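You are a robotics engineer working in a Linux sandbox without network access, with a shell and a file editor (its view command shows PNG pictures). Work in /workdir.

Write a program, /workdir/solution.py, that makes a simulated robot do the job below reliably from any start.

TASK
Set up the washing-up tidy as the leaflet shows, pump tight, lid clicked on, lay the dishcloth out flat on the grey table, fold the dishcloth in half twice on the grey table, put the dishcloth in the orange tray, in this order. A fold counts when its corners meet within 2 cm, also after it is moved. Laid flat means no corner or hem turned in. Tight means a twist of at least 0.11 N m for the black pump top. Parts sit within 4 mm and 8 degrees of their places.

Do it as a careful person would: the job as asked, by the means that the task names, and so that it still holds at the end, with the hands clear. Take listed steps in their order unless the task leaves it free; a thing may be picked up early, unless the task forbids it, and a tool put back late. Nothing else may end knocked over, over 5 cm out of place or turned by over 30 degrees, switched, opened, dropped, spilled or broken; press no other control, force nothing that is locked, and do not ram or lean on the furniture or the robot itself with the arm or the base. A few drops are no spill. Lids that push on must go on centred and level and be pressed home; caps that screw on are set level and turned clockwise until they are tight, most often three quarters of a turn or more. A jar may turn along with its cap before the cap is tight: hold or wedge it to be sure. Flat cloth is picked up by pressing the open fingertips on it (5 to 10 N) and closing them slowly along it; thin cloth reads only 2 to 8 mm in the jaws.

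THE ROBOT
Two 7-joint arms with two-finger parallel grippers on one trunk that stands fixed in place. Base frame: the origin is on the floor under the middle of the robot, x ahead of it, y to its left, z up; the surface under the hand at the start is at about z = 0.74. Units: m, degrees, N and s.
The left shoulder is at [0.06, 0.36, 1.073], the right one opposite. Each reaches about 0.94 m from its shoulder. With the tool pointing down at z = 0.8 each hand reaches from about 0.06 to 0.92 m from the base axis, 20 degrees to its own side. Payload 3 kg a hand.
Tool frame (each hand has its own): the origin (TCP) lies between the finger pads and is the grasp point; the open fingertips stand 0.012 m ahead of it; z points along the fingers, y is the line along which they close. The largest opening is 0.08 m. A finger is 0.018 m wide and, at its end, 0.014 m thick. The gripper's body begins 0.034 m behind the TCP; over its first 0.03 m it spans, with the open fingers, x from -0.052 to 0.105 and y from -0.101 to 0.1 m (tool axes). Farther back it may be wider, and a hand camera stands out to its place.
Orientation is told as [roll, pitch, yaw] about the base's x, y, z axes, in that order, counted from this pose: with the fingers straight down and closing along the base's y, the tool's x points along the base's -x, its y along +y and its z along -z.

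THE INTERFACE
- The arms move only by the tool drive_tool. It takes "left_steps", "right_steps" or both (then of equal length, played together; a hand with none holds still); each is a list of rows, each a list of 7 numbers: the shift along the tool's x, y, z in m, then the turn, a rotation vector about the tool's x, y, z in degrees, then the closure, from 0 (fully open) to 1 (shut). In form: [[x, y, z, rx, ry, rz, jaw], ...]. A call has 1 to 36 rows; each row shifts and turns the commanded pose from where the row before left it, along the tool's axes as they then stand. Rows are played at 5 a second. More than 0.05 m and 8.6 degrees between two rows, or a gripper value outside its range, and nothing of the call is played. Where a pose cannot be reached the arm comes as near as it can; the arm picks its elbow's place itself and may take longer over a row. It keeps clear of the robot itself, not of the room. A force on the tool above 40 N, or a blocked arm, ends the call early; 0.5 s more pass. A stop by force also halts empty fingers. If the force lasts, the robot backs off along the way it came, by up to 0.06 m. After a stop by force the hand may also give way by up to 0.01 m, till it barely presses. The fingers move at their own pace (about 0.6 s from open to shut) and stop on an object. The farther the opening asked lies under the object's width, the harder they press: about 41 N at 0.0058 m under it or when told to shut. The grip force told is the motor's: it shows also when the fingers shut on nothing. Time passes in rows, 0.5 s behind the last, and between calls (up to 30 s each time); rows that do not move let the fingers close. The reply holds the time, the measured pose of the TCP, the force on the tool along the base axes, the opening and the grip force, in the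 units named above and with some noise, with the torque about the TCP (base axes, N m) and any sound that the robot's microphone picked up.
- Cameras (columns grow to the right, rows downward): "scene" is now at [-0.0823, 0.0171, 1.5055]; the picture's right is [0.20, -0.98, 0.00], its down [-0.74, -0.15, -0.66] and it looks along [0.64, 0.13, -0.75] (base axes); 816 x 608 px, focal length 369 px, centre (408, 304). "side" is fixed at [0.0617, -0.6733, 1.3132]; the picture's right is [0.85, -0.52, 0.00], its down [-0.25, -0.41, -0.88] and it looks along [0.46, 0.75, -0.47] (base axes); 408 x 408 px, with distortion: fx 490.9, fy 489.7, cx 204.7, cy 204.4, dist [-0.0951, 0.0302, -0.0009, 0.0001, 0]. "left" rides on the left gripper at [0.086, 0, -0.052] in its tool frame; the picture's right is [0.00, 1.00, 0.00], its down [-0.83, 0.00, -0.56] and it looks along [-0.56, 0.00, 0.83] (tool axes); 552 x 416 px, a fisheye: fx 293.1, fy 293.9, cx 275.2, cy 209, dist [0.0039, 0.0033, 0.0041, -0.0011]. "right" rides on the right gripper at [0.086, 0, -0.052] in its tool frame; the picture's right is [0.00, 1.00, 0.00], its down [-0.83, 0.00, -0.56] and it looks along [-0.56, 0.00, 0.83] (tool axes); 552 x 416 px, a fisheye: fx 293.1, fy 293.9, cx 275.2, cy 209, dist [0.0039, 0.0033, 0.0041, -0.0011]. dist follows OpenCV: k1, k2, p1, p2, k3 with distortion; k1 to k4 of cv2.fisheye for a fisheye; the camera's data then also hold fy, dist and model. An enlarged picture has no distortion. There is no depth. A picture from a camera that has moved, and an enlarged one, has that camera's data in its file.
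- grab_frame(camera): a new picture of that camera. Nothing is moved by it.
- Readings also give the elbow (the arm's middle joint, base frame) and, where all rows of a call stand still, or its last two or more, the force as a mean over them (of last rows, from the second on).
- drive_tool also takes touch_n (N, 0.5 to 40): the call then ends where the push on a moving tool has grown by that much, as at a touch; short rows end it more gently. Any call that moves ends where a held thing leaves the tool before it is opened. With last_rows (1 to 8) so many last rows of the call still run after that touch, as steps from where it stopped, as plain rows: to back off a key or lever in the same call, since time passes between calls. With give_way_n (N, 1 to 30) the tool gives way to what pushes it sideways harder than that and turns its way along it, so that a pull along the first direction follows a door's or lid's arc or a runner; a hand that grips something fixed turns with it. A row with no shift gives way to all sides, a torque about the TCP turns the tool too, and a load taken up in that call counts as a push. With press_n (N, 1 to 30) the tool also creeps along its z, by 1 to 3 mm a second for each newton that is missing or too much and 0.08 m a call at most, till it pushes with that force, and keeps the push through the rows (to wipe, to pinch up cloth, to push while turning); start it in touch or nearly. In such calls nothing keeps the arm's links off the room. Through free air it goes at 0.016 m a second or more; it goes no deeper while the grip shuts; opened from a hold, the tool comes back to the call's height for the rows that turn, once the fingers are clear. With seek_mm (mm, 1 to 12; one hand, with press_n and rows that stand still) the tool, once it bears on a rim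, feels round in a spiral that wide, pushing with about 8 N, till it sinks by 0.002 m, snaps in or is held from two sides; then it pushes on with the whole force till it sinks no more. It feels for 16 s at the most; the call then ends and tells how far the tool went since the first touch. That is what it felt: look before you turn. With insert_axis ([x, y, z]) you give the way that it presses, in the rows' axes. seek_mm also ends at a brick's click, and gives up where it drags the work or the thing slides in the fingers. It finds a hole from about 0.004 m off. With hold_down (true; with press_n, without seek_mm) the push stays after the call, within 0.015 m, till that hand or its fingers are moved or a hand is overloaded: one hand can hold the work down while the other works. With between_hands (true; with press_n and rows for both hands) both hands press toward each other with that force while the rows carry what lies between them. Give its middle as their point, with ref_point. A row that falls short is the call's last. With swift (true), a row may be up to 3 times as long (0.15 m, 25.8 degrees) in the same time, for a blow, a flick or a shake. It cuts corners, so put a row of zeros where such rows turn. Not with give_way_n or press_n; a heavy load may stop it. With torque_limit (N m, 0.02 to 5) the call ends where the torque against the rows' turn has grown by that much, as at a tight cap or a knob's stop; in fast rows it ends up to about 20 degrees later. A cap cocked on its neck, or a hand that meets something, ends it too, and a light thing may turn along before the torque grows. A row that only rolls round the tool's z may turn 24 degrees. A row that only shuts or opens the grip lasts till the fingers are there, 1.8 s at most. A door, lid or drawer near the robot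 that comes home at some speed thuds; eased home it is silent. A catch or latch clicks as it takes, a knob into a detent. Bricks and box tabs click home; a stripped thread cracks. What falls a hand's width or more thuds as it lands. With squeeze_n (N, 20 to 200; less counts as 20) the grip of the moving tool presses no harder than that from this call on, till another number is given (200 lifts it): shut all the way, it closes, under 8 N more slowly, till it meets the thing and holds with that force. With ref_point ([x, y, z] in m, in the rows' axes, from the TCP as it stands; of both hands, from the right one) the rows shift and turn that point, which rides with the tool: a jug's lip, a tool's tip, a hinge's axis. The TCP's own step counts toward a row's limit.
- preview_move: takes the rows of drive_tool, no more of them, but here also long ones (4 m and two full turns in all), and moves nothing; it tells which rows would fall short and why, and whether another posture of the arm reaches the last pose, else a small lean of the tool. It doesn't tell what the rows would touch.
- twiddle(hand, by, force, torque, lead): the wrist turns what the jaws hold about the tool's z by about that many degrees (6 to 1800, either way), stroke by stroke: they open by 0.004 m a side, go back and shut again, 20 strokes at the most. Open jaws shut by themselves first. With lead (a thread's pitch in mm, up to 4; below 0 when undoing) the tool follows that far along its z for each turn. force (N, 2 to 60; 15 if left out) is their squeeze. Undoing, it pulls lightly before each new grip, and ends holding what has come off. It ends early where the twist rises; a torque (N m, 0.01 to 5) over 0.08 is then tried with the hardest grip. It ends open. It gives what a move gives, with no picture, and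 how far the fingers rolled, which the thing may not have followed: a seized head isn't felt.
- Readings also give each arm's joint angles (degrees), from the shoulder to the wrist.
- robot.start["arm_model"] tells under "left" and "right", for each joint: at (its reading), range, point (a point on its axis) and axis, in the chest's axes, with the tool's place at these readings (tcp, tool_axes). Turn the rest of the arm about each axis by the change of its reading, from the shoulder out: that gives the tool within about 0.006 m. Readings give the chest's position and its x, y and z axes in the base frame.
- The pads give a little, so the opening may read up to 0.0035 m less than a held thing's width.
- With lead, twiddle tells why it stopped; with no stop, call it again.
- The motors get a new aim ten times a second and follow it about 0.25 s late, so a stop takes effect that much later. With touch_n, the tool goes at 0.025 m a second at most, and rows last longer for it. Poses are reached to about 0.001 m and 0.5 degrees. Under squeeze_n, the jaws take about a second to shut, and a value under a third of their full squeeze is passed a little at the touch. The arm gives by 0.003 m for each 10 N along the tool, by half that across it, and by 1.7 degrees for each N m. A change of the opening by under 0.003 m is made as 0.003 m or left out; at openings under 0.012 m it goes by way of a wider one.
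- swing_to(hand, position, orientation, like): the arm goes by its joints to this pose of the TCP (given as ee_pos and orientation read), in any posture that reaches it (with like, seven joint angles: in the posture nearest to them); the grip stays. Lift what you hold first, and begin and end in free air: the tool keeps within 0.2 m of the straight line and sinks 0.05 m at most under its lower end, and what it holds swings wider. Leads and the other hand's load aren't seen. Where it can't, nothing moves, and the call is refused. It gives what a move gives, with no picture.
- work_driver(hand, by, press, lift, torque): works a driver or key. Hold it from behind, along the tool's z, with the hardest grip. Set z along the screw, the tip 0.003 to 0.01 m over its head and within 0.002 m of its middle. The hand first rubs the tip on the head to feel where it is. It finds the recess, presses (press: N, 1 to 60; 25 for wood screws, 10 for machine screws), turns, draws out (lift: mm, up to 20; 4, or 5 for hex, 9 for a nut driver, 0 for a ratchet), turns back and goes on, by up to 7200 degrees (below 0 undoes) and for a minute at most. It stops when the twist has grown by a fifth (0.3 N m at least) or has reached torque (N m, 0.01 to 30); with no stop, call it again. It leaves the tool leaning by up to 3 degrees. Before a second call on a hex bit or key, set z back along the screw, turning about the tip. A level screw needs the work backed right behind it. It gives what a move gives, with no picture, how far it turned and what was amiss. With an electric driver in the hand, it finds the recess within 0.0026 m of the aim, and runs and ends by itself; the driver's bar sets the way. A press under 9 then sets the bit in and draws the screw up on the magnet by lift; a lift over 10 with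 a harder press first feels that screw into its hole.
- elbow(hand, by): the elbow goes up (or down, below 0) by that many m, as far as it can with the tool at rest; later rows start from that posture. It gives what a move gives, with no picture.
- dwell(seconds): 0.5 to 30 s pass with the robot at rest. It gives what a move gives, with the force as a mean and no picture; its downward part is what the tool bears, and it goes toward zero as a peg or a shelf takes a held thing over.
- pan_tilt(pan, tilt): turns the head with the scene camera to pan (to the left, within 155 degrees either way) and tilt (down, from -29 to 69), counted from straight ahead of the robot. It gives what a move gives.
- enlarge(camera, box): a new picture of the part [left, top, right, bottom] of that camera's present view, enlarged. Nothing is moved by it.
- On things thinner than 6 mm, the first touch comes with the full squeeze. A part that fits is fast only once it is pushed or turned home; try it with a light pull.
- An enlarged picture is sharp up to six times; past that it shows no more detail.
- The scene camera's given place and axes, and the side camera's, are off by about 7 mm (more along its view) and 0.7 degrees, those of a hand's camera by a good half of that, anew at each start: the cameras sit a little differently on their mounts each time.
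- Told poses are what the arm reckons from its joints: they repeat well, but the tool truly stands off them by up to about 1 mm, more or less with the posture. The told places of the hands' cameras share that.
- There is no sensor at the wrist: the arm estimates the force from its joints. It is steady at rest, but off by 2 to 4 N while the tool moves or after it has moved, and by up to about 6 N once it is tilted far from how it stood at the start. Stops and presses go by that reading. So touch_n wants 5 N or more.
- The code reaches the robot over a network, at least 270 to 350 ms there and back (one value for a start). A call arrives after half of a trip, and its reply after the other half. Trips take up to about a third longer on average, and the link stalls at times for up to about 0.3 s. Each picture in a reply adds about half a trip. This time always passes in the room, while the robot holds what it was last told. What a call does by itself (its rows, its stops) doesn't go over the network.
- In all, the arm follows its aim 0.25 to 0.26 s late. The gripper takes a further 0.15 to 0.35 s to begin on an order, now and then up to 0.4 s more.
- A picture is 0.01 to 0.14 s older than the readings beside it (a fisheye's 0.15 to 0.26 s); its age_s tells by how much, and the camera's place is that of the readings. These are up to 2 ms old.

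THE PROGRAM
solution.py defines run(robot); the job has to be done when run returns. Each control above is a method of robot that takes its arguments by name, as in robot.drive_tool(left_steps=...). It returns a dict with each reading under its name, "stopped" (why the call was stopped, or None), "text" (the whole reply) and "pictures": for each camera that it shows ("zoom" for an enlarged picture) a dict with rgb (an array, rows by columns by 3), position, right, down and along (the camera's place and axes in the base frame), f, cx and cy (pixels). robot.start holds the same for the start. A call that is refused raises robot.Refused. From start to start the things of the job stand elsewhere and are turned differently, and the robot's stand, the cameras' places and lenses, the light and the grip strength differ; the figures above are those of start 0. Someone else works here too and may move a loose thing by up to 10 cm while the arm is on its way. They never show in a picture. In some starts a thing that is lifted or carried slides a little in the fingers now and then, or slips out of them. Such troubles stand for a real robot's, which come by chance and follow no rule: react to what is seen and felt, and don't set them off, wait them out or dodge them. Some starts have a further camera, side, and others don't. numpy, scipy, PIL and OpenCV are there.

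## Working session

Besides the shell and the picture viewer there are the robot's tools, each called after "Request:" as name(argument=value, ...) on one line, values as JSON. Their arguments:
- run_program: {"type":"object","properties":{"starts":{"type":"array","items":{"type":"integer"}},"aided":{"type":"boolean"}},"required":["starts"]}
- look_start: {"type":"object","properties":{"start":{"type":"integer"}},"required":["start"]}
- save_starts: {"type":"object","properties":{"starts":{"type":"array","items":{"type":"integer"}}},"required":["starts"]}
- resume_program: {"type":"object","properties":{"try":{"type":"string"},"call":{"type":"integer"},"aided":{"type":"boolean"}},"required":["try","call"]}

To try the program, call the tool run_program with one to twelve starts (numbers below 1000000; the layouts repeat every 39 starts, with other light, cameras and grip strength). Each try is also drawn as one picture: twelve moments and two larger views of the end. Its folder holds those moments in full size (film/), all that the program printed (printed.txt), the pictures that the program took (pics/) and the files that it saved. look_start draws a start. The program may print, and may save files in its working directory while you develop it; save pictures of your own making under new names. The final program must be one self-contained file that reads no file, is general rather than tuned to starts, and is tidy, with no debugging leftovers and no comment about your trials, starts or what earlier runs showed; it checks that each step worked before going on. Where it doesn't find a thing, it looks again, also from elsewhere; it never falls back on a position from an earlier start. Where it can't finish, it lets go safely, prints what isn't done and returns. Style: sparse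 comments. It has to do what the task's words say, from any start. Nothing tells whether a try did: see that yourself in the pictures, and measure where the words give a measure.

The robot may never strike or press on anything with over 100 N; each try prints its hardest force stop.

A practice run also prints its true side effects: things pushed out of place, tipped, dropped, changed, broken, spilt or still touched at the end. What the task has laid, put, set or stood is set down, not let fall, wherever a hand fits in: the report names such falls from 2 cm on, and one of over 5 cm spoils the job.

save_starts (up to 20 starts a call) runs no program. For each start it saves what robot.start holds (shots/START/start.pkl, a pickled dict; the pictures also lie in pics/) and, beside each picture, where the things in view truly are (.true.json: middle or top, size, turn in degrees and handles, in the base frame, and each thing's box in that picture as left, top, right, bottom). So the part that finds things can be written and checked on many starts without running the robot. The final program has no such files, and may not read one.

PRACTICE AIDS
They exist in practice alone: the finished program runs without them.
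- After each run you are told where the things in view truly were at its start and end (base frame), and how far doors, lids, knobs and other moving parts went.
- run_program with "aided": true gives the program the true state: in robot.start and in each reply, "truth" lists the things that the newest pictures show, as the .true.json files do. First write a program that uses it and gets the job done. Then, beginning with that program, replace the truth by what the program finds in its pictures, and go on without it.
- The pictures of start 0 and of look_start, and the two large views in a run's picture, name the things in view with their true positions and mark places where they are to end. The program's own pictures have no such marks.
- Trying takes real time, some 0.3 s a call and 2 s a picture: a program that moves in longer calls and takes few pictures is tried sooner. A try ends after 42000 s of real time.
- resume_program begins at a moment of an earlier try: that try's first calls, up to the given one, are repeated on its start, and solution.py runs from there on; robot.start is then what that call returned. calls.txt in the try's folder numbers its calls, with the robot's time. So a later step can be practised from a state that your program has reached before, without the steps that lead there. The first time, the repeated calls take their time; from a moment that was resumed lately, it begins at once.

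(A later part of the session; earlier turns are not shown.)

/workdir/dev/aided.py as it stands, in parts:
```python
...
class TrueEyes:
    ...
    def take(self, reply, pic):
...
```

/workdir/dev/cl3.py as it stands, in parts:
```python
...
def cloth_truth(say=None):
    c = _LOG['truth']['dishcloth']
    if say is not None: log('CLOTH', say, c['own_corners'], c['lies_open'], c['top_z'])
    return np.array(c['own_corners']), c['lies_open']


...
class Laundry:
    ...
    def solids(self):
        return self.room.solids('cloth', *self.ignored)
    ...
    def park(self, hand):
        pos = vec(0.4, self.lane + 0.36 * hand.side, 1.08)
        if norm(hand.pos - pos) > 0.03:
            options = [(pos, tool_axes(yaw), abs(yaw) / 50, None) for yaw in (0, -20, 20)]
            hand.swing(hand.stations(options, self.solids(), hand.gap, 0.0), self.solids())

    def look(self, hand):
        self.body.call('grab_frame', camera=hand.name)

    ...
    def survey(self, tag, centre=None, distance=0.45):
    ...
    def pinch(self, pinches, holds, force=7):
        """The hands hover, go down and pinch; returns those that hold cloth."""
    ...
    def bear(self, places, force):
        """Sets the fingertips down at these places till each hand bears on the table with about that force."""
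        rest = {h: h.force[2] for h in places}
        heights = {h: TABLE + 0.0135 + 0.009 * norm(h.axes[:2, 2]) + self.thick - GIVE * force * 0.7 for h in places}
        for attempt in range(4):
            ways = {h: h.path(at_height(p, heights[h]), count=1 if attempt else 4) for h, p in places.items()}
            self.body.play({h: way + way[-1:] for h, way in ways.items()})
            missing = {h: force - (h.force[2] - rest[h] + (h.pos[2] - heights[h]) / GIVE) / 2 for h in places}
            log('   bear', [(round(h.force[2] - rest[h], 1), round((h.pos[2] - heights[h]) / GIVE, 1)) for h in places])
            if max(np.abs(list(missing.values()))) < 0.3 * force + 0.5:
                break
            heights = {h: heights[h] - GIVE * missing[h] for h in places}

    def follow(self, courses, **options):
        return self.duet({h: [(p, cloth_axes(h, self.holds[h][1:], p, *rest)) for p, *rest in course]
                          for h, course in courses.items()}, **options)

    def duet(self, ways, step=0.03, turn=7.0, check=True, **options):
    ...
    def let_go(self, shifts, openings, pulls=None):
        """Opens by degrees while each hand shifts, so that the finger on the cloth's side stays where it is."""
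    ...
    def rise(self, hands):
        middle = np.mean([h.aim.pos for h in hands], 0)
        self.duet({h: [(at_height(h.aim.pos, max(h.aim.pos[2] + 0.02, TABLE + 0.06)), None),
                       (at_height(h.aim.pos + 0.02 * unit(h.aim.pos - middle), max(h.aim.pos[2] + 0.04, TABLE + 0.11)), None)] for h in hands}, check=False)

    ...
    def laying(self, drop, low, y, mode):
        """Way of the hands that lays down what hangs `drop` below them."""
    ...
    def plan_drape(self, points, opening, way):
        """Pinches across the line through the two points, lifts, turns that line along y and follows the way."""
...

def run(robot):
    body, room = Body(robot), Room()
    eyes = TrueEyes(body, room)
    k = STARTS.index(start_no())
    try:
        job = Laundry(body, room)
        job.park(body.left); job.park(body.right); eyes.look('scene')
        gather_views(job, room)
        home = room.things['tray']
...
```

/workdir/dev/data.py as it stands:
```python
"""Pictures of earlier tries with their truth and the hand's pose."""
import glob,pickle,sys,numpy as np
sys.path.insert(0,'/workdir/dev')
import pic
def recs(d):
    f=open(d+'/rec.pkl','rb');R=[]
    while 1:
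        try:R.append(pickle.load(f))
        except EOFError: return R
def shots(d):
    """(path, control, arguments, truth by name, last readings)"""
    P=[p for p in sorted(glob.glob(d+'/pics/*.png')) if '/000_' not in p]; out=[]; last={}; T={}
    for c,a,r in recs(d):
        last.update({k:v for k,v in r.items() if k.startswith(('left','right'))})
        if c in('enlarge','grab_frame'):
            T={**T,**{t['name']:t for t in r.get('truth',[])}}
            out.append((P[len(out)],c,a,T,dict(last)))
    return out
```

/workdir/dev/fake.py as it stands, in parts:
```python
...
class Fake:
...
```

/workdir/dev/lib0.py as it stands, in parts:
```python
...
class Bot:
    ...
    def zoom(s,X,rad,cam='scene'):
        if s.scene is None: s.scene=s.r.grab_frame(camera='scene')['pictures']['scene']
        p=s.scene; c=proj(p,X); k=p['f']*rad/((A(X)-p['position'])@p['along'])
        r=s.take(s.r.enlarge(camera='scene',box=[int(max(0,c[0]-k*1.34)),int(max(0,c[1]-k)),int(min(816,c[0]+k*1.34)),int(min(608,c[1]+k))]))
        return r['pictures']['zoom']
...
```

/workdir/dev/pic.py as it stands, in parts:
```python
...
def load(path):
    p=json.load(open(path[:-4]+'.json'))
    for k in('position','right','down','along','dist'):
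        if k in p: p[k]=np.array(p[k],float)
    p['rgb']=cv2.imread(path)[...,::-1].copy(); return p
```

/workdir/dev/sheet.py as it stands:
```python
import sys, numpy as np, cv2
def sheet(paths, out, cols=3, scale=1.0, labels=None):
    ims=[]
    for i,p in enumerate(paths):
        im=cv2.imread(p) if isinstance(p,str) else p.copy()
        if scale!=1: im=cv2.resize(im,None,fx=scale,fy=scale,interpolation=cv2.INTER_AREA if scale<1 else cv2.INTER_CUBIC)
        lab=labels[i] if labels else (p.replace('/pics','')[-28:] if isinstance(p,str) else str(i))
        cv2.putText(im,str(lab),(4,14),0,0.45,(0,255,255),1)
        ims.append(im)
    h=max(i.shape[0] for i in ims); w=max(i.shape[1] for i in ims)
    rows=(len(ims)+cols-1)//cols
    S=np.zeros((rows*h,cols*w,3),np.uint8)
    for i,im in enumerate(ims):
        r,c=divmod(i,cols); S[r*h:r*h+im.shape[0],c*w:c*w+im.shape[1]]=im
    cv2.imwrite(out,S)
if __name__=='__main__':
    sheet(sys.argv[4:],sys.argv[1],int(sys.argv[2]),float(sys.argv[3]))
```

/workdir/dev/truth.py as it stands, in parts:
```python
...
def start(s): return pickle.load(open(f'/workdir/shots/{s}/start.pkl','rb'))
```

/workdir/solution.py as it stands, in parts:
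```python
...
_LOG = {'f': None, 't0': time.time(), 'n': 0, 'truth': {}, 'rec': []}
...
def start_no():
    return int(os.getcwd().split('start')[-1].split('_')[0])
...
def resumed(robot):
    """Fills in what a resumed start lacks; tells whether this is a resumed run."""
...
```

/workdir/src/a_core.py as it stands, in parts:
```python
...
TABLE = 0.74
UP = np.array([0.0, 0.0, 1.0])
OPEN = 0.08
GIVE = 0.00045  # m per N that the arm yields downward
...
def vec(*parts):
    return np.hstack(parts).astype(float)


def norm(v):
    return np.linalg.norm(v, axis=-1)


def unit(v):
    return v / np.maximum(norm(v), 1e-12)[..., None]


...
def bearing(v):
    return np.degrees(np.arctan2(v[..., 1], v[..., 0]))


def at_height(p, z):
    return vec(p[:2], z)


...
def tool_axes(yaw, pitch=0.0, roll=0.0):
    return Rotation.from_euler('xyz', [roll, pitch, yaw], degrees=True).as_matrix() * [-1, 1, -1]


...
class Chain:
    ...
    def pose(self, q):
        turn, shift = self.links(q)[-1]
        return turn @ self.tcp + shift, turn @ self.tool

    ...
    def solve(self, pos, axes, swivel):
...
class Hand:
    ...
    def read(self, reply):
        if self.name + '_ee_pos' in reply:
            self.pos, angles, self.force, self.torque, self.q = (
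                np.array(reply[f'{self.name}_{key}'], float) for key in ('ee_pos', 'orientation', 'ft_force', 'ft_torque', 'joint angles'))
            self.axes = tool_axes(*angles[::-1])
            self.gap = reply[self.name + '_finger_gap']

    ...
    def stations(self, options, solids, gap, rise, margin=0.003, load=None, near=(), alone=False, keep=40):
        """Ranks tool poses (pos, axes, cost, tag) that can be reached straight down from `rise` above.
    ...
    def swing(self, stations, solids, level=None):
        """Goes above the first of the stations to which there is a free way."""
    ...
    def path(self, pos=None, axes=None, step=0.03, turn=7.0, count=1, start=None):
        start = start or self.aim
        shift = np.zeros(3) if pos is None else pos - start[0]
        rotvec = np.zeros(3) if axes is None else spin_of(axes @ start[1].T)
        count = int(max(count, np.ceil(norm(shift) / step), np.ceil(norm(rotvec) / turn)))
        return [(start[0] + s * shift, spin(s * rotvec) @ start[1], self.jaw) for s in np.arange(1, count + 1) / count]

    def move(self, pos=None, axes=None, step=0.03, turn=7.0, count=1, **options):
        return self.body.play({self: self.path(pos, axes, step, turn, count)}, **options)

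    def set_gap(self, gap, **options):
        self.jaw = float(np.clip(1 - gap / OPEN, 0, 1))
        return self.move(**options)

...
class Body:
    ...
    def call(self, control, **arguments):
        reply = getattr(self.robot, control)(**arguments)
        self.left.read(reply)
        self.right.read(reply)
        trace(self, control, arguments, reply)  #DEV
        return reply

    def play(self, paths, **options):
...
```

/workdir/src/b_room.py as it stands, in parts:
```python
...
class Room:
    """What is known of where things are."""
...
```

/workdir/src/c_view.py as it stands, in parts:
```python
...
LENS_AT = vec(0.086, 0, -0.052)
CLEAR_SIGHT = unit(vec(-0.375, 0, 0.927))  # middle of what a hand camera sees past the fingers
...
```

```bash
cd /workdir; python3 - <<'E'
s=open('dev/cl3.py').read()
s=s.replace("""            ways = {h: h.path(at_height(p, heights[h]), count=1 if attempt else 4) for h, p in places.items()}
""","""            count = max(len(h.path(at_height(p, heights[h]), count=1 if attempt else 4)) for h, p in places.items())
            ways = {h: h.path(at_height(p, heights[h]), count=count) for h, p in places.items()}
""")
s=s[:s.index('def run(robot):')]
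open('dev/cl4.py','w').write(s)
E
cat > dev/x0.py <<'E'
def setup(robot):
    resumed(robot)
    body, room = Body(robot), Room()
    robot.start.pop('pictures', None)
    eyes = TrueEyes(body, room); eyes.look('scene')
    t = next(t for t in __import__('json').load(open('/workdir/shots/%d/pics/000_scene.true.json' % (start_no() % 39)))['things'] if t['name'] == 'grey table')
    eyes.take({'truth': [t]}, None)
    room.cloth = np.zeros((0, 4))
    return body, room, Laundry(body, room)


def state(job, tag):
    job.body.call('grab_frame', camera='scene')
    C, op = cloth_truth()
    D = norm(C[:, None] - C) * 1000
    print('%-12s open %.2f top %2.0f' % (tag, op, 1000 * (_LOG['truth']['dishcloth']['top_z'] - TABLE)), ' '.join('(%4.0f %4.0f %3.0f)' % tuple(q) for q in 1000 * (C - TABLE * UP)),
          '| 03 %.0f 12 %.0f 01 %.0f 32 %.0f max %.0f' % (D[0, 3], D[1, 2], D[0, 1], D[3, 2], D.max()))
    return C


def peek(job, hand, target, frm, lean=50, distance=0.24, park=False):
    """Oblique close-up from the bearing `frm`."""
    options = []
    for l in (lean, lean - 10, lean - 20):
        for d in (0, 15, -15, 30, -30):
            for axes in (tool_axes(frm + 180 + d, 22 - l), tool_axes(frm + d, 22 + l)):
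                options.append((target - axes @ (distance * CLEAR_SIGHT + LENS_AT), axes, abs(l - lean) / 10 + abs(d) / 15, None))
    try:
        if park: job.park(hand.other)
        hand.swing(hand.stations(options, job.room.solids(), hand.gap, 0.0), job.room.solids())
    except Trouble as e:
        print('no peek', e); return
    p = job.body.call('enlarge', camera=hand.name, box=[110, 0, 440, 295])['pictures']['zoom']
    job.n += 1; cv2.imwrite('top%02d.png' % job.n, cv2.resize(np.asarray(p['rgb'])[..., ::-1], (460, 460)))


def iron(job, hand, points, yaw, gap, force):
    """Presses at each point; the jaws close along yaw."""
    hand.set_gap(gap)
    options = [(at_height(points[0], TABLE + 0.03), tool_axes(yaw + t), 0, None) for t in (-90, 90)]
    hand.swing(hand.stations(options, job.solids(), gap, 0.06), job.solids())
    way = []
    for p in points:
        low = TABLE + 0.0135 + job.thick - GIVE * force
        way += [(at_height(p, TABLE + 0.052), None), (at_height(p, TABLE + 0.024), None), (at_height(p, low), None), (at_height(p, low), None), (at_height(p, TABLE + 0.052), None)]
    job.duet({hand: way}, step=0.012, check=False)
    job.rise([hand])


def solo(job, hand, pos, inward, opening, force):
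    options = [(at_height(pos, TABLE + 0.021), tool_axes(inward + t), 0, None) for t in (-90, 90)]
    hand.set_gap(opening)
    hand.swing(hand.stations(options, job.solids(), opening, 0.07), job.solids())
    job.duet({hand: [(at_height(pos, TABLE + 0.034 + job.thick), None), (at_height(pos, TABLE + 0.026 + job.thick), None)]}, step=0.025)
    job.bear({hand: pos}, force)
    job.body.play({hand: [(hand.aim.pos, hand.aim.axes, 1 - (0.014 + share * (opening - 0.014)) * (share > 0) / OPEN) for share in np.linspace(1, 0, 9)[1:]]})
    if hand.gap > 0.012: hand.move(count=2)
    print('held', hand.gap)
E
cat > dev/x.py <<'E'
def run(robot):
    body, room, job = setup(robot)
    left, right = job.hands
    C = state(job, 'flat')
    a, b = (C[0] + C[3]) / 2, (C[1] + C[2]) / 2
    u = unit(b - a); mid = (a + b) / 2
    points = np.array([mid - 0.115 * u, mid + 0.115 * u])
    way = job.laying(0.155, 0.022, job.lane, 'edge')
    cost, pinches, holds, courses = job.plan_drape(points, 0.06, way)
    job.pinch(pinches, holds, 8); print('held', left.gap, right.gap)
    state(job, 'pinched')
    job.follow({h: c[:9] for h, c in courses.items()}, step=0.04)
    state(job, 'hang')
    job.follow({h: c[9:] for h, c in courses.items()}, step=0.025)
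    state(job, 'laid')
    x = left.pos[0]
    job.let_go({h: vec(0.016, 0, 0) for h in pinches}, {h: 0.03 for h in pinches})
    job.rise(job.hands)
    C = state(job, 'free')
    job.park(left)
    peek(job, right, vec(x - 0.03, job.lane - 0.08, TABLE), -90, 55, 0.22)
    job.thick = 0.002
    iron(job, right, [vec(x + 0.012, job.lane + y, TABLE) for y in (-0.11, -0.0, 0.11)], 90, 0.026, 10)
    C = state(job, 'ironed')
    peek(job, right, vec(x - 0.03, job.lane - 0.08, TABLE), -90, 55, 0.22)
    place = vec(job.near + 0.085, job.lane, TABLE)
    outline = job.survey('fold1', place, distance=0.38)
    a, b = (C[0] + C[3]) / 2, (C[1] + C[2]) / 2
    u = unit(at_height(b - a, 0)); v = np.cross(UP, u); v *= np.sign(v[0])
    pos = (a + b) / 2 + 0.085 * v
    solo(job, right, pos, bearing(u), 0.062, 9)
    state(job, 'pinched')
    right.move(at_height(pos, TABLE + 0.19), step=0.02)
    state(job, 'hang')
    peek(job, left, at_height(pos, TABLE + 0.11), 130, 70, 0.26)
    job.park(left)
    job.duet({right: [(at_height(pos, TABLE + 0.155) - vec(0, -0.06, 0), None), (at_height(pos, TABLE + 0.1) - vec(0, 0.04, 0), None), (at_height(pos, TABLE + 0.035) - vec(0, 0.11, 0), None), (at_height(pos, TABLE + 0.024) - vec(0, 0.14, 0), None)]}, step=0.02)
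    state(job, 'laid')
    job.let_go({right: vec(0, -0.016, 0)}, {right: 0.03}); job.rise([right])
    C = state(job, 'free')
    job.survey('fold2', at_height(pos, TABLE) - vec(0, 0.08, 0), distance=0.34)
E
cat > dev/bx.sh <<'E'
cd /workdir; python3 dev/build.py src/a_core.py src/b_room.py src/c_view.py dev/aided.py src/e_sheet.py dev/cl4.py dev/x0.py dev/x.py; python3 -c "import ast;ast.parse(open('solution.py').read())"; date
E
sh dev/bx.sh; ls shots/0/pics
```

```text
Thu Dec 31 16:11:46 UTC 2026
000_left.json
000_left.png
000_left.true.json
000_right.json
000_right.png
000_right.true.json
000_scene.json
000_scene.png
000_scene.true.json
000_side.json
000_side.png
000_side.true.json
```

Request:
resume_program(try="016_start0", call=61, aided=true)

```text
start 0: the program ran to its end; ended at 268 s after 50 calls; force stops 0; side effects: none; picture: runs/017_start0/film.png
truly, at the start (base frame, m): tidy base middle [0.737, 0.398, 0.751], turned 91.0 degrees; brown soap bottle middle [0.527, 0.503, 0.789], turned 24.0 degrees; brush dish middle [0.478, 0.295, 0.754], turned 95.0 degrees; steel tin middle [0.61, 0.525, 0.777], turned -11.0 degrees; round pot brush middle [0.485, 0.383, 0.772], turned 107.0 degrees; black pump top middle [0.606, 0.327, 0.754], turned -64.0 degrees; wooden tin lid middle [0.639, 0.242, 0.748], turned -25.0 degrees; dishcloth middle [0.654, 0.066, 0.756], its own corners [[0.624, 0.073, 0.741], [0.607, 0.003, 0.748], [0.685, -0.021, 0.741], [0.691, 0.191, 0.741]], 28% lying open; grey table top [0.748, 0.14, 0.74], turned -90.0 degrees; tray top [0.556, -0.181, 0.744], turned -96.0 degrees; pump block middle [0.589, 0.422, 0.768], turned -72.0 degrees; orange tray middle [0.556, -0.181, 0.751], turned -96.0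 degrees
truly, at the end (base frame, m): tidy base middle [0.737, 0.398, 0.751], turned 91.0 degrees; brown soap bottle middle [0.527, 0.503, 0.789], turned 24.0 degrees; brush dish middle [0.478, 0.295, 0.754], turned 95.0 degrees; steel tin middle [0.61, 0.525, 0.777], turned -11.0 degrees; round pot brush middle [0.485, 0.383, 0.772], turned 107.0 degrees; black pump top middle [0.606, 0.327, 0.754], turned -64.0 degrees; wooden tin lid middle [0.639, 0.242, 0.748], turned -25.0 degrees; dishcloth middle [0.528, -0.121, 0.748], its own corners [[0.449, -0.055, 0.753], [0.446, -0.069, 0.741], [0.468, -0.032, 0.742], [0.457, -0.056, 0.75]], 26% lying open; grey table top [0.748, 0.14, 0.74], turned -90.0 degrees; tray top [0.945, -0.189, 0.744], turned -90.0 degrees; pump block middle [0.589, 0.422, 0.768], turned -72.0 degrees
flat         open 0.98 top  9 ( 440  111   1) ( 452 -164   1) ( 778 -142   3) ( 772  122   1) | 03 332 12 327 01 275 32 264 max 429
held 0.0037 0.003
pinched      open 0.83 top 18 ( 469  112   1) ( 482 -165   1) ( 752 -151   2) ( 745  121   1) | 03 276 12 270 01 277 32 272 max 389
hang         open 0.09 top 219 ( 347  112  62) ( 331 -159  62) ( 342 -164  80) ( 348  108  62) | 03 4 12 22 01 271 32 273 max 277
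laid         open 0.47 top 26 ( 444  115   6) ( 440 -160   1) ( 458 -166   1) ( 445  110   1) | 03 7 12 19 01 275 32 276 max 281
free         open 0.49 top 26 ( 444  116   6) ( 443 -161   1) ( 458 -165   1) ( 445  110   1) | 03 8 12 16 01 277 32 275 max 281
ironed       open 0.48 top 18 ( 448  113   6) ( 444 -163   2) ( 460 -168   1) ( 449  107   1) | 03 8 12 17 01 276 32 275 max 281
held 0.003
pinched      open 0.40 top 38 ( 451   87   7) ( 447 -136   4) ( 461 -150   1) ( 452   83   1) | 03 7 12 20 01 223 32 233 max 237
hang         open 0.10 top 204 ( 479  -26  52) ( 465  -46  57) ( 477  -56  32) ( 485  -33  55) | 03 10 12 29 01 25 32 33 max 36
laid         open 0.24 top 39 ( 448  -54  13) ( 446  -68   1) ( 468  -31   2) ( 457  -55   9) | 03 10 12 43 01 19 32 27 max 43
free         open 0.26 top 30 ( 449  -55  13) ( 446  -69   1) ( 468  -32   2) ( 457  -56  10) | 03 9 12 43 01 19 32 28 max 43
```

```bash
cd /workdir; d=$(ls -d runs/* | tail -1); python3 dev/sheet.py dev/v/a.png 3 1.1 $d/top*.png
```

```text
(no output)
```

View /workdir/dev/v/a.png

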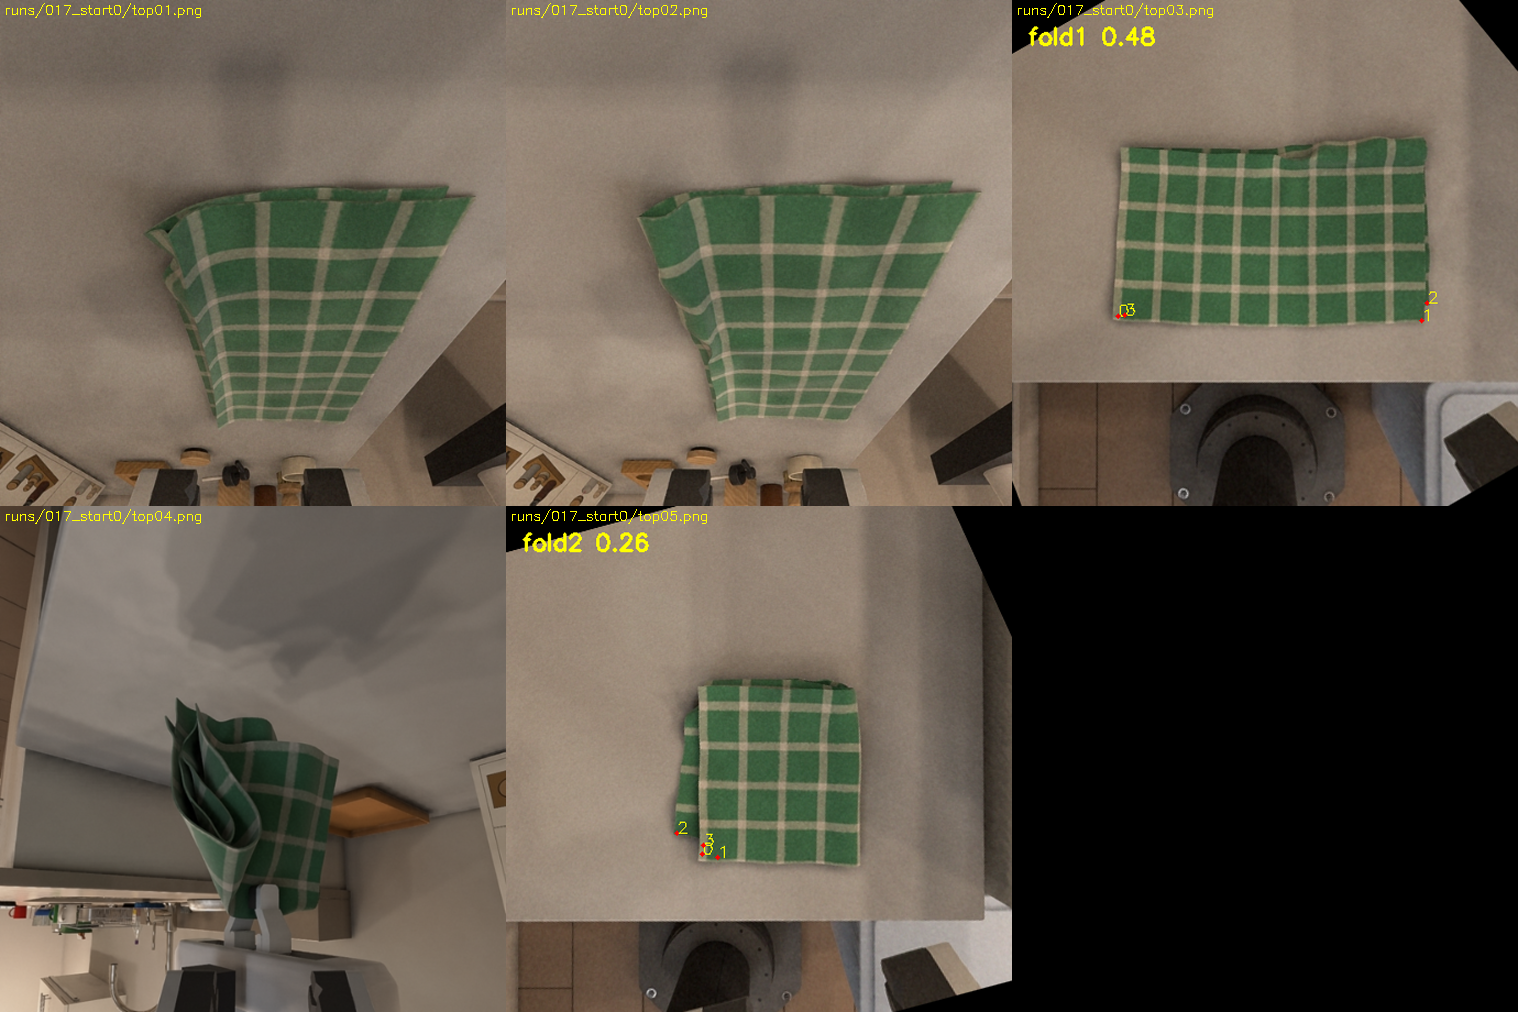

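```bash
cd /workdir; cat > dev/v/flap.py <<'E'
import sys,glob; sys.path.insert(0,'/workdir/dev')
import numpy as np, data
np.set_printoptions(precision=1,suppress=True)
N=np.linalg.norm; seen=set()
for d in sorted(glob.glob('/workdir/runs/01[3-6]*')):
    for c,a,r in data.recs(d):
        for t in r.get('truth',[]) or []:
            if t['name']=='dishcloth' and t['lies_open']>0.965:
                C=np.array(t['own_corners'])*1000
                for i in (1,3,0,2):
                    o=C[(i+2)%4]; p,q=C[(i+1)%4],C[(i-1)%4]
                    e=p+q-o; L=sorted([(N(p-o),p-o),(N(q-o),q-o)],key=lambda x:x[0])
                    dd=e-C[i]
                    if abs(L[0][0]-275)<5 and abs(L[1][0]-330)<5 and N(dd)>18 and abs(L[0][1]@L[1][1])/275/330<0.03:
                        k=(d,i,round(N(dd)/3))
                        if k in seen: continue
                        seen.add(k); print(d[-12:],i,'short %.1f long %.1f z %.1f'%(dd@L[0][1]/L[0][0],dd@L[1][1]/L[1][0],C[i,2]-741),'|d| %.1f'%N(dd),t['top_z'], t.get('size'))
E
python3 dev/v/flap.py; python3 - <<'E'
import cv2,glob
f=sorted(glob.glob('/workdir/runs/017_start0/pics/*zoom.png')); print(f)
a=cv2.imread(f[0])[130:330,130:430]; b=cv2.imread(f[1])[130:330,110:410]; c=cv2.imread(f[3])[190:490,150:400]
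import numpy as np
up=lambda i,s: np.clip(cv2.resize(i,None,fx=s,fy=s,interpolation=cv2.INTER_CUBIC)*1.6,0,255).astype(np.uint8)
L=np.vstack([up(a,2.5),up(b,2.5)]); R=cv2.resize(up(c,3),(833,1000))
cv2.imwrite('/workdir/dev/v/a.png',np.hstack([L,R]))
E
```

```text
/014_start15 2 short -3.1 long 25.9 z -1.0 |d| 26.1 0.748 None
/014_start15 2 short 2.8 long 24.2 z 0.0 |d| 24.4 0.753 None
/015_start10 3 short 19.7 long 9.5 z 16.0 |d| 22.0 0.757 None
/015_start15 3 short 24.0 long 52.5 z 0.0 |d| 58.7 0.759 None
s/016_start0 2 short 17.3 long 9.3 z 0.0 |d| 19.7 0.754 None
/016_start10 1 short 16.1 long 19.9 z 0.0 |d| 28.7 0.755 None
/016_start10 1 short 21.1 long 23.6 z 0.0 |d| 32.6 0.75 None
/016_start10 1 short 24.7 long 24.8 z 0.0 |d| 35.8 0.75 None
/016_start14 3 short 24.1 long 18.5 z 0.0 |d| 31.0 0.75 None
/016_start14 3 short 23.8 long 21.7 z 0.0 |d| 32.6 0.75 None
/016_start15 3 short 15.0 long 6.5 z 0.0 |d| 20.7 0.758 None
/016_start15 3 short 14.1 long 12.0 z 0.0 |d| 18.5 0.755 None
/016_start16 1 short 23.7 long 8.7 z 0.0 |d| 25.4 0.759 None
s/016_start3 3 short 15.7 long 14.3 z 0.0 |d| 21.5 0.752 None
s/016_start3 3 short 12.7 long 13.1 z 0.0 |d| 18.5 0.753 None
s/016_start9 3 short -3.7 long 11.3 z -1.0 |d| 18.2 0.752 None
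s/016_start9 1 short 21.3 long 19.1 z 0.0 |d| 34.1 0.752 None
s/016_start9 1 short 16.3 long 15.8 z 0.0 |d| 30.4 0.754 None
s/016_start9 1 short 15.9 long 19.2 z 0.0 |d| 27.6 0.754 None
['/workdir/runs/017_start0/pics/082_zoom.png', '/workdir/runs/017_start0/pics/105_zoom.png', '/workdir/runs/017_start0/pics/115_zoom.png', '/workdir/runs/017_start0/pics/117_zoom.png', '/workdir/runs/017_start0/pics/129_zoom.png', '/workdir/runs/017_start0/pics/138_zoom.png']
```

View /workdir/dev/v/a.png

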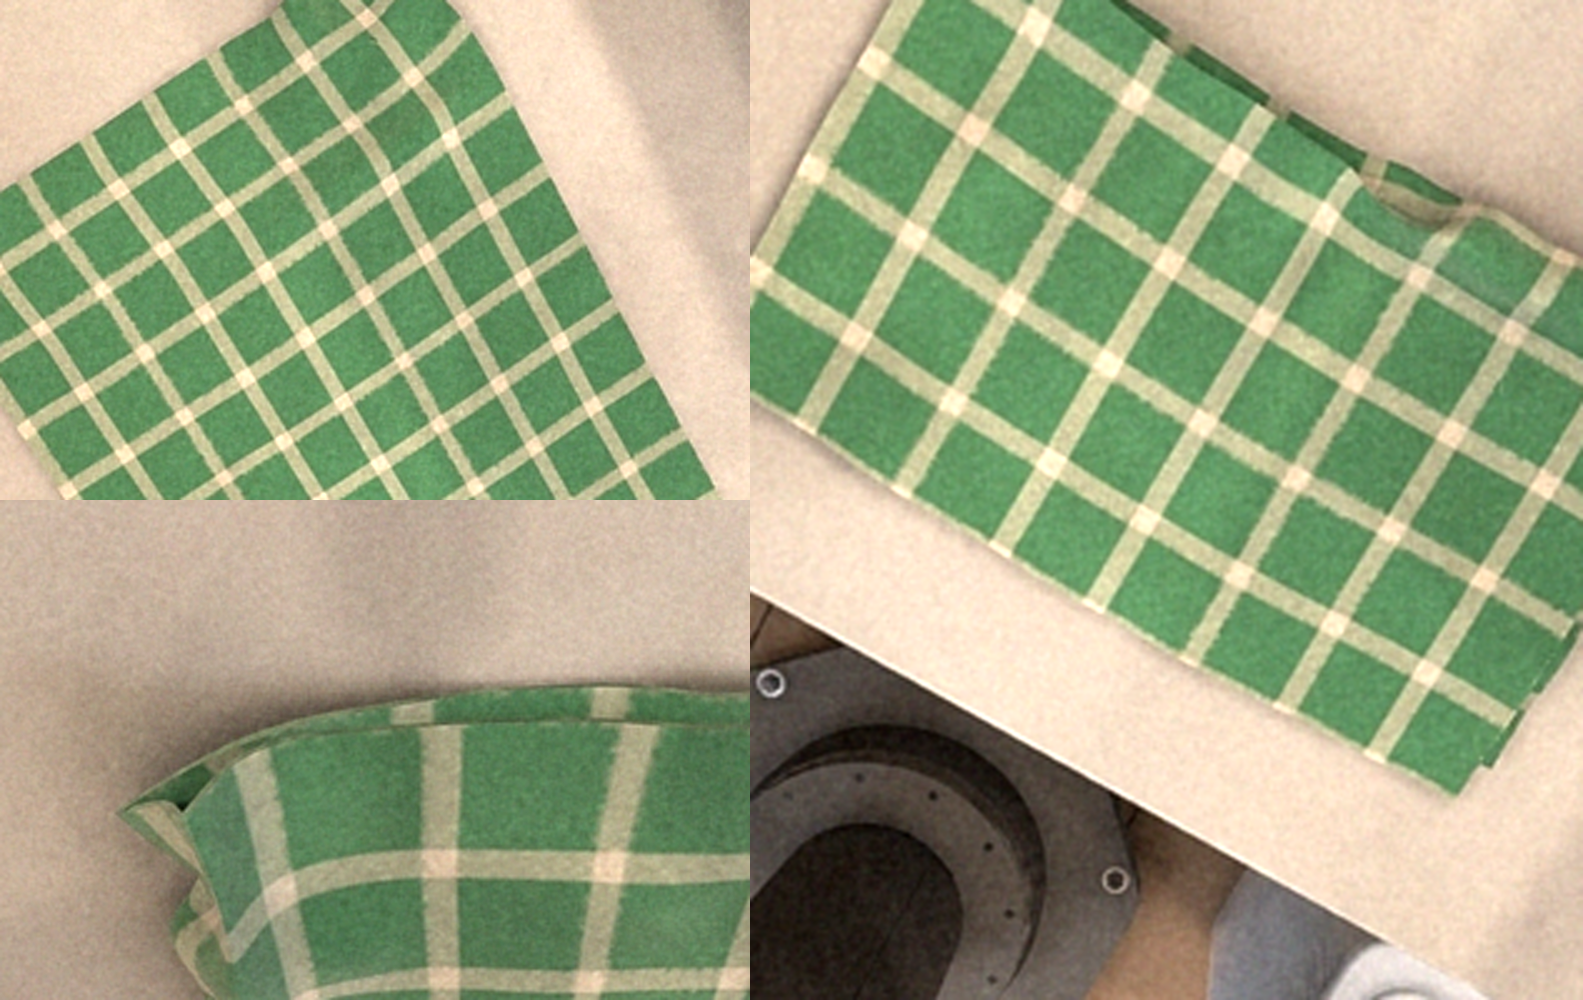

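```bash
cd /workdir; python3 - <<'E'
import cv2,glob,numpy as np
f=sorted(glob.glob('/workdir/runs/017_start0/pics/*zoom.png'))
up=lambda i,s: np.clip(cv2.resize(cv2.rotate(i,cv2.ROTATE_180),None,fx=s,fy=s,interpolation=cv2.INTER_CUBIC)*1.7,0,255).astype(np.uint8)
a=cv2.imread(f[1])[200:470,140:290]; b=cv2.imread(f[2])[200:470,130:280]; c=cv2.imread(f[4])[190:460,165:380]
cv2.imwrite('/workdir/dev/v/a.png',np.hstack([up(a,3.2),up(b,3.2),up(c,3.2)]))
E
```

```text
(no output)
```

View /workdir/dev/v/a.png

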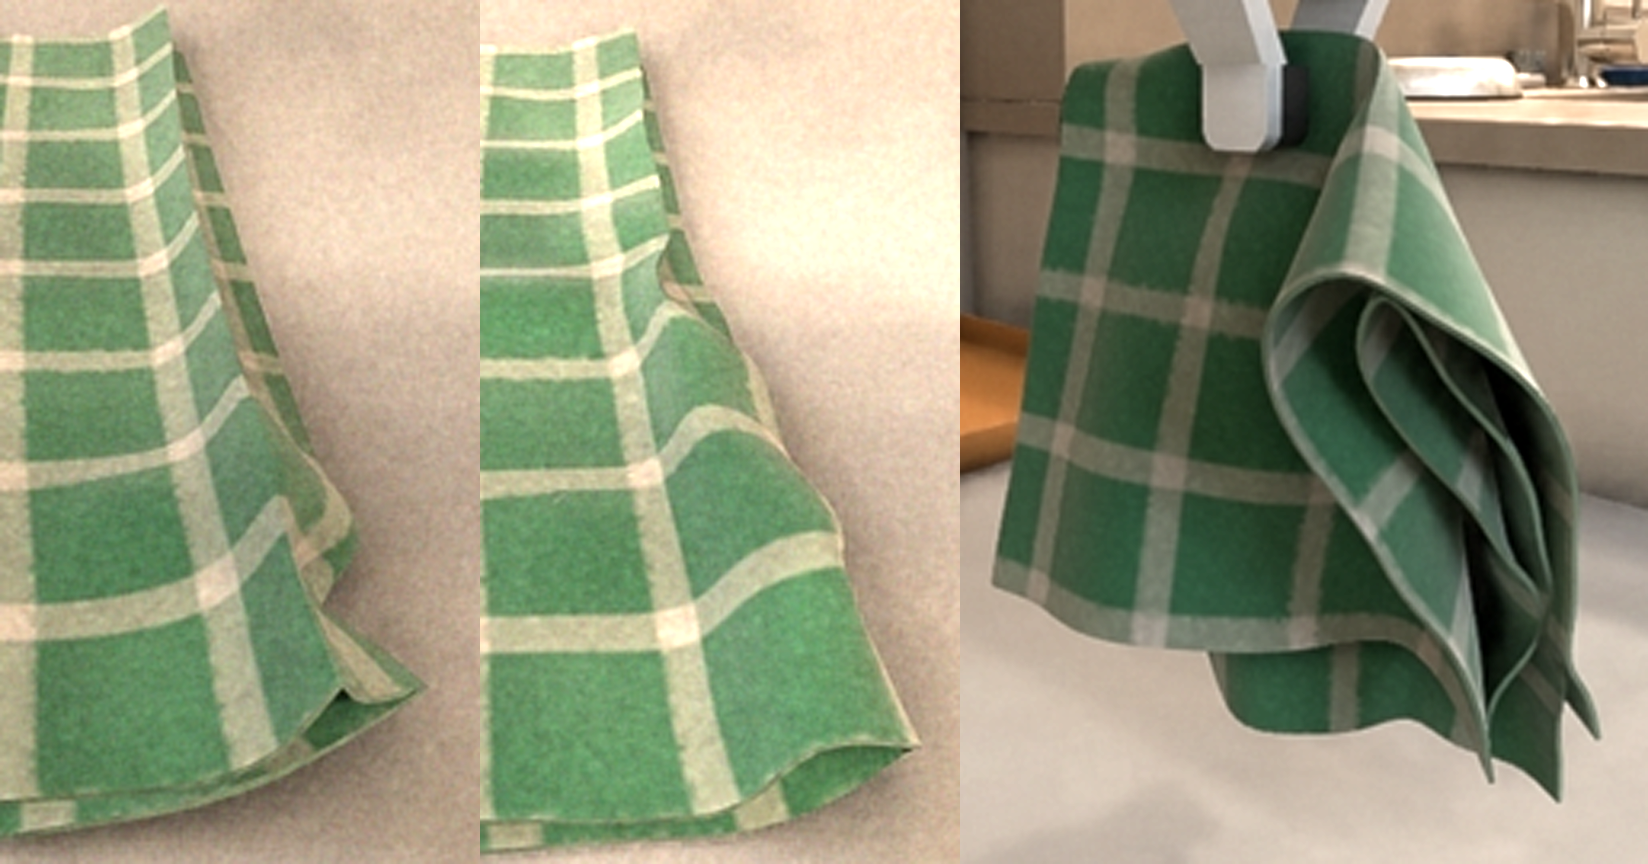

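```bash
cd /workdir; python3 dev/build.py mod src/a_core.py src/b_room.py src/c_view.py dev/aided.py src/e_sheet.py dev/cl4.py; cat > dev/v/k1.py <<'E'
import sys; sys.path.insert(0,'/workdir/dev')
from fake import *
np.set_printoptions(precision=0,suppress=True,linewidth=200)
f=Fake(15); b=f.b; h=b.right; print(h.chain.low,h.chain.high)
for y in(-0.18,-0.14,-0.11,-0.07):
  for z in(0.86,0.98,1.11):
    s='y %.2f z %.2f '%(y,z)
    for x in(0.19,0.22,0.25,0.28):
        p=vec(x,y,z); a=tool_axes(45)
        q=h.chain.solve(p[None],a[None],np.array([0.0]))[0]
        s+=' | %s %s'%(q[:6],'' if norm(h.chain.pose(q)[0]-p)<1e-3 else 'X')
    print(s)
E
python3 dev/v/k1.py; grep -n -B3 -A3 'fine 0.91' runs/016_start15/log.txt | cut -c1-260 | head -20; python3 - <<'E'
import sys; sys.path.insert(0,'/workdir/dev')
import data,glob,re
seen=set()
for d in glob.glob('/workdir/runs/016*'):
    for c,a,r in data.recs(d):
        t=r.get('text','')
        for l in re.split(r'\n',t):
            if re.search('short|reach|itself|clear',l):
                k=re.sub(r'[-0-9.]+','#',l)[:150]
                if k not in seen: seen.add(k); print(d[-8:],l[:400])
E
```

```text
[-164.  -99. -164.    6. -164.  -33. -209.] [164.  99. 164. 174. 164. 179. 119.]
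y -0.18 z 0.86  | [ 54. -32.  -0. 188.  -0.  24.]  | [ 48. -26.  -0. 185.  -0.  22.]  | [ 43. -21.  -0. 181.  -0.  21.]  | [ 39. -17.  -0. 177.  -0.  20.] 
y -0.18 z 0.98  | [ 54. -63.  -0. 180.  -0.  63.]  | [ 48. -57.  -0. 178.  -0.  59.]  | [ 43. -50.  -0. 175.  -0.  55.]  | [ 39. -43.  -0. 171.  -0.  52.] 
y -0.18 z 1.11  | [ 54. -66.  -0. 162.  -0.  84.]  | [ 48. -62.  -0. 161.  -0.  81.]  | [ 43. -57.  -0. 159.  -0.  78.]  | [ 39. -52.  -0. 156.  -0.  75.] 
y -0.14 z 0.86  | [ 59. -23.  -0. 182.  -0.  21.]  | [ 54. -19.  -0. 179.  -0.  20.]  | [ 49. -16.  -0. 176.  -0.  20.]  | [ 45. -12.  -0. 172.  -0.  20.] 
y -0.14 z 0.98  | [ 59. -52.  -0. 176.  -0.  56.]  | [ 54. -47.  -0. 173.  -0.  53.]  | [ 49. -42.  -0. 171.  -0.  51.]  | [ 45. -36.  -0. 167.  -0.  49.] 
y -0.14 z 1.11  | [ 59. -58.  -0. 159.  -0.  79.]  | [ 54. -54.  -0. 158.  -0.  77.]  | [ 49. -50.  -0. 155.  -0.  75.]  | [ 45. -46.  -0. 153.  -0.  73.] 
y -0.11 z 0.86  | [ 63. -17.  -0. 177.  -0.  20.]  | [ 57. -15.  -0. 175.  -0.  20.]  | [ 53. -12.  -0. 172.  -0.  20.]  | [ 49.  -9.  -0. 168.  -0.  20.] 
y -0.11 z 0.98  | [ 63. -44.  -0. 172.  -0.  52.]  | [ 57. -40.  -0. 170.  -0.  50.]  | [ 53. -36.  -0. 167.  -0.  49.]  | [ 49. -31.  -0. 164.  -0.  47.] 
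y -0.11 z 1.11  | [ 63. -52.  -0. 156.  -0.  76.]  | [ 57. -49.  -0. 155.  -0.  74.]  | [ 53. -45.  -0. 153.  -0.  72.]  | [ 49. -41.  -0. 150.  -0.  71.] 
y -0.07 z 0.86  | [ 66. -11.  -0. 171.  -0.  20.]  | [ 61.  -9.  -0. 169.  -0.  20.]  | [ 57.  -7.  -0. 166.  -0.  21.]  | [ 53.  -4.  -0. 163.  -0.  21.] 
y -0.07 z 0.98  | [ 66. -35.  -0. 166.  -0.  48.]  | [ 61. -32.  -0. 164.  -0.  48.]  | [ 57. -28.  -0. 162.  -0.  47.]  | [ 53. -25.  -0. 159.  -0.  46.] 
y -0.07 z 1.11  | [ 66. -44.  -0. 152.  -0.  72.]  | [ 61. -41.  -0. 150.  -0.  71.]  | [ 57. -38.  -0. 148.  -0.  70.]  | [ 53. -35.  -0. 146.  -0.  69.] 
122-  #73 t-1.0 enlar {'camera': 'scene', 'box': [300, 190, 620, 430]}   {'2.53 times; it has an f, cx and cy of its own': ''}
123-CLOTH hang [[0.393, 0.054, 0.824], [0.385, -0.197, 0.813], [0.435, -0.198, 1.106], [0.419, 0.044, 1.095]] 0.13 1.114
124-STATE hang 0.13 ( -27  125 -286) ( -35 -126 -297) (  15 -127   -4) (  -1  115  -15)
125:   WARN right fine 0.91 room 0.031 [ -11.   46.   27.  103.  -10.   44. -117.]
126-  #74 t191.7 drive[34]  L[0.6516,0.0452,0.7754] o[0.3,15.3,-44.9] F[0.2,-3.3,0.8] T[-0.22,0.12,-0.05] g0.0024 R[0.6515,-0.1811,0.7761] o[0.1,-14.9,135.3] F[0.1,2.4,-0.9] T[0.15,-0.26,-0.1] g0.0027  
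127-  #75 t-1.0 enlar {'camera': 'scene', 'box': [300, 190, 620, 430]}   {'2.53 times; it has an f, cx and cy of its own': ''}
128-CLOTH laid [[0.349, 0.066, 0.743], [0.352, -0.206, 0.742], [0.668, -0.195, 0.772], [0.652, 0.047, 0.76]] 0.91 0.781
--
263-CLOTH hang [[0.435, -0.201, 1.118], [0.422, 0.044, 1.096], [0.405, 0.091, 0.816], [0.427, -0.161, 0.811]] 0.13 1.118
264-STATE hang 0.13 (  15 -131    7) (   2  114  -15) ( -15  161 -295) (   7  -91 -300)
265-   WARN left fine 1.00 room 0.003 [ 35.  53.  -8.  80.   3.  62. -17.]
266:   WARN right fine 0.91 room 0.031 [ -12.   46.   28.  103.  -10.   44. -117.]
267-  #145 t388.6 drive[34]  L[0.6518,0.0434,0.776] o[0.0,14.8,-45.2] F[-0.8,-0.7,0.8] T[-0.27,0.04,-0.16] g0.0024 R[0.6538,-0.1842,0.7771] o[-0.1,-14.7,135.0] F[0.6,1.5,-0.3] T[-0.16,-0.08,0.04] g0.0030  
268-  #146 t-1.0 enlar {'camera': 'scene', 'box': [300, 190, 620, 430]}   {'2.53 times; it has an f, cx and cy of its own': ''}
269-CLOTH laid [[0.67, -0.2, 0.785], [0.653, 0.043, 0.76], [0.349, 0.063, 0.745], [0.359, -0.202, 0.741]] 0.94 0.785
6_start3 left hand out of reach, approached as far as the arm can: row 8 (row 8: the arm would meet the other arm; short by 0.011 m and 0.0 degrees)
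6_start3 right hand out of reach, approached as far as the arm can: row 6 (row 6: the arm would meet the other arm; short by 0.015 m and 3.0 degrees)
6_start2 left hand out of reach, approached as far as the arm can: row 3 (row 3: joint 4 at its end (1 is at the shoulder); short by 0.025 m and 0.0 degrees)
```

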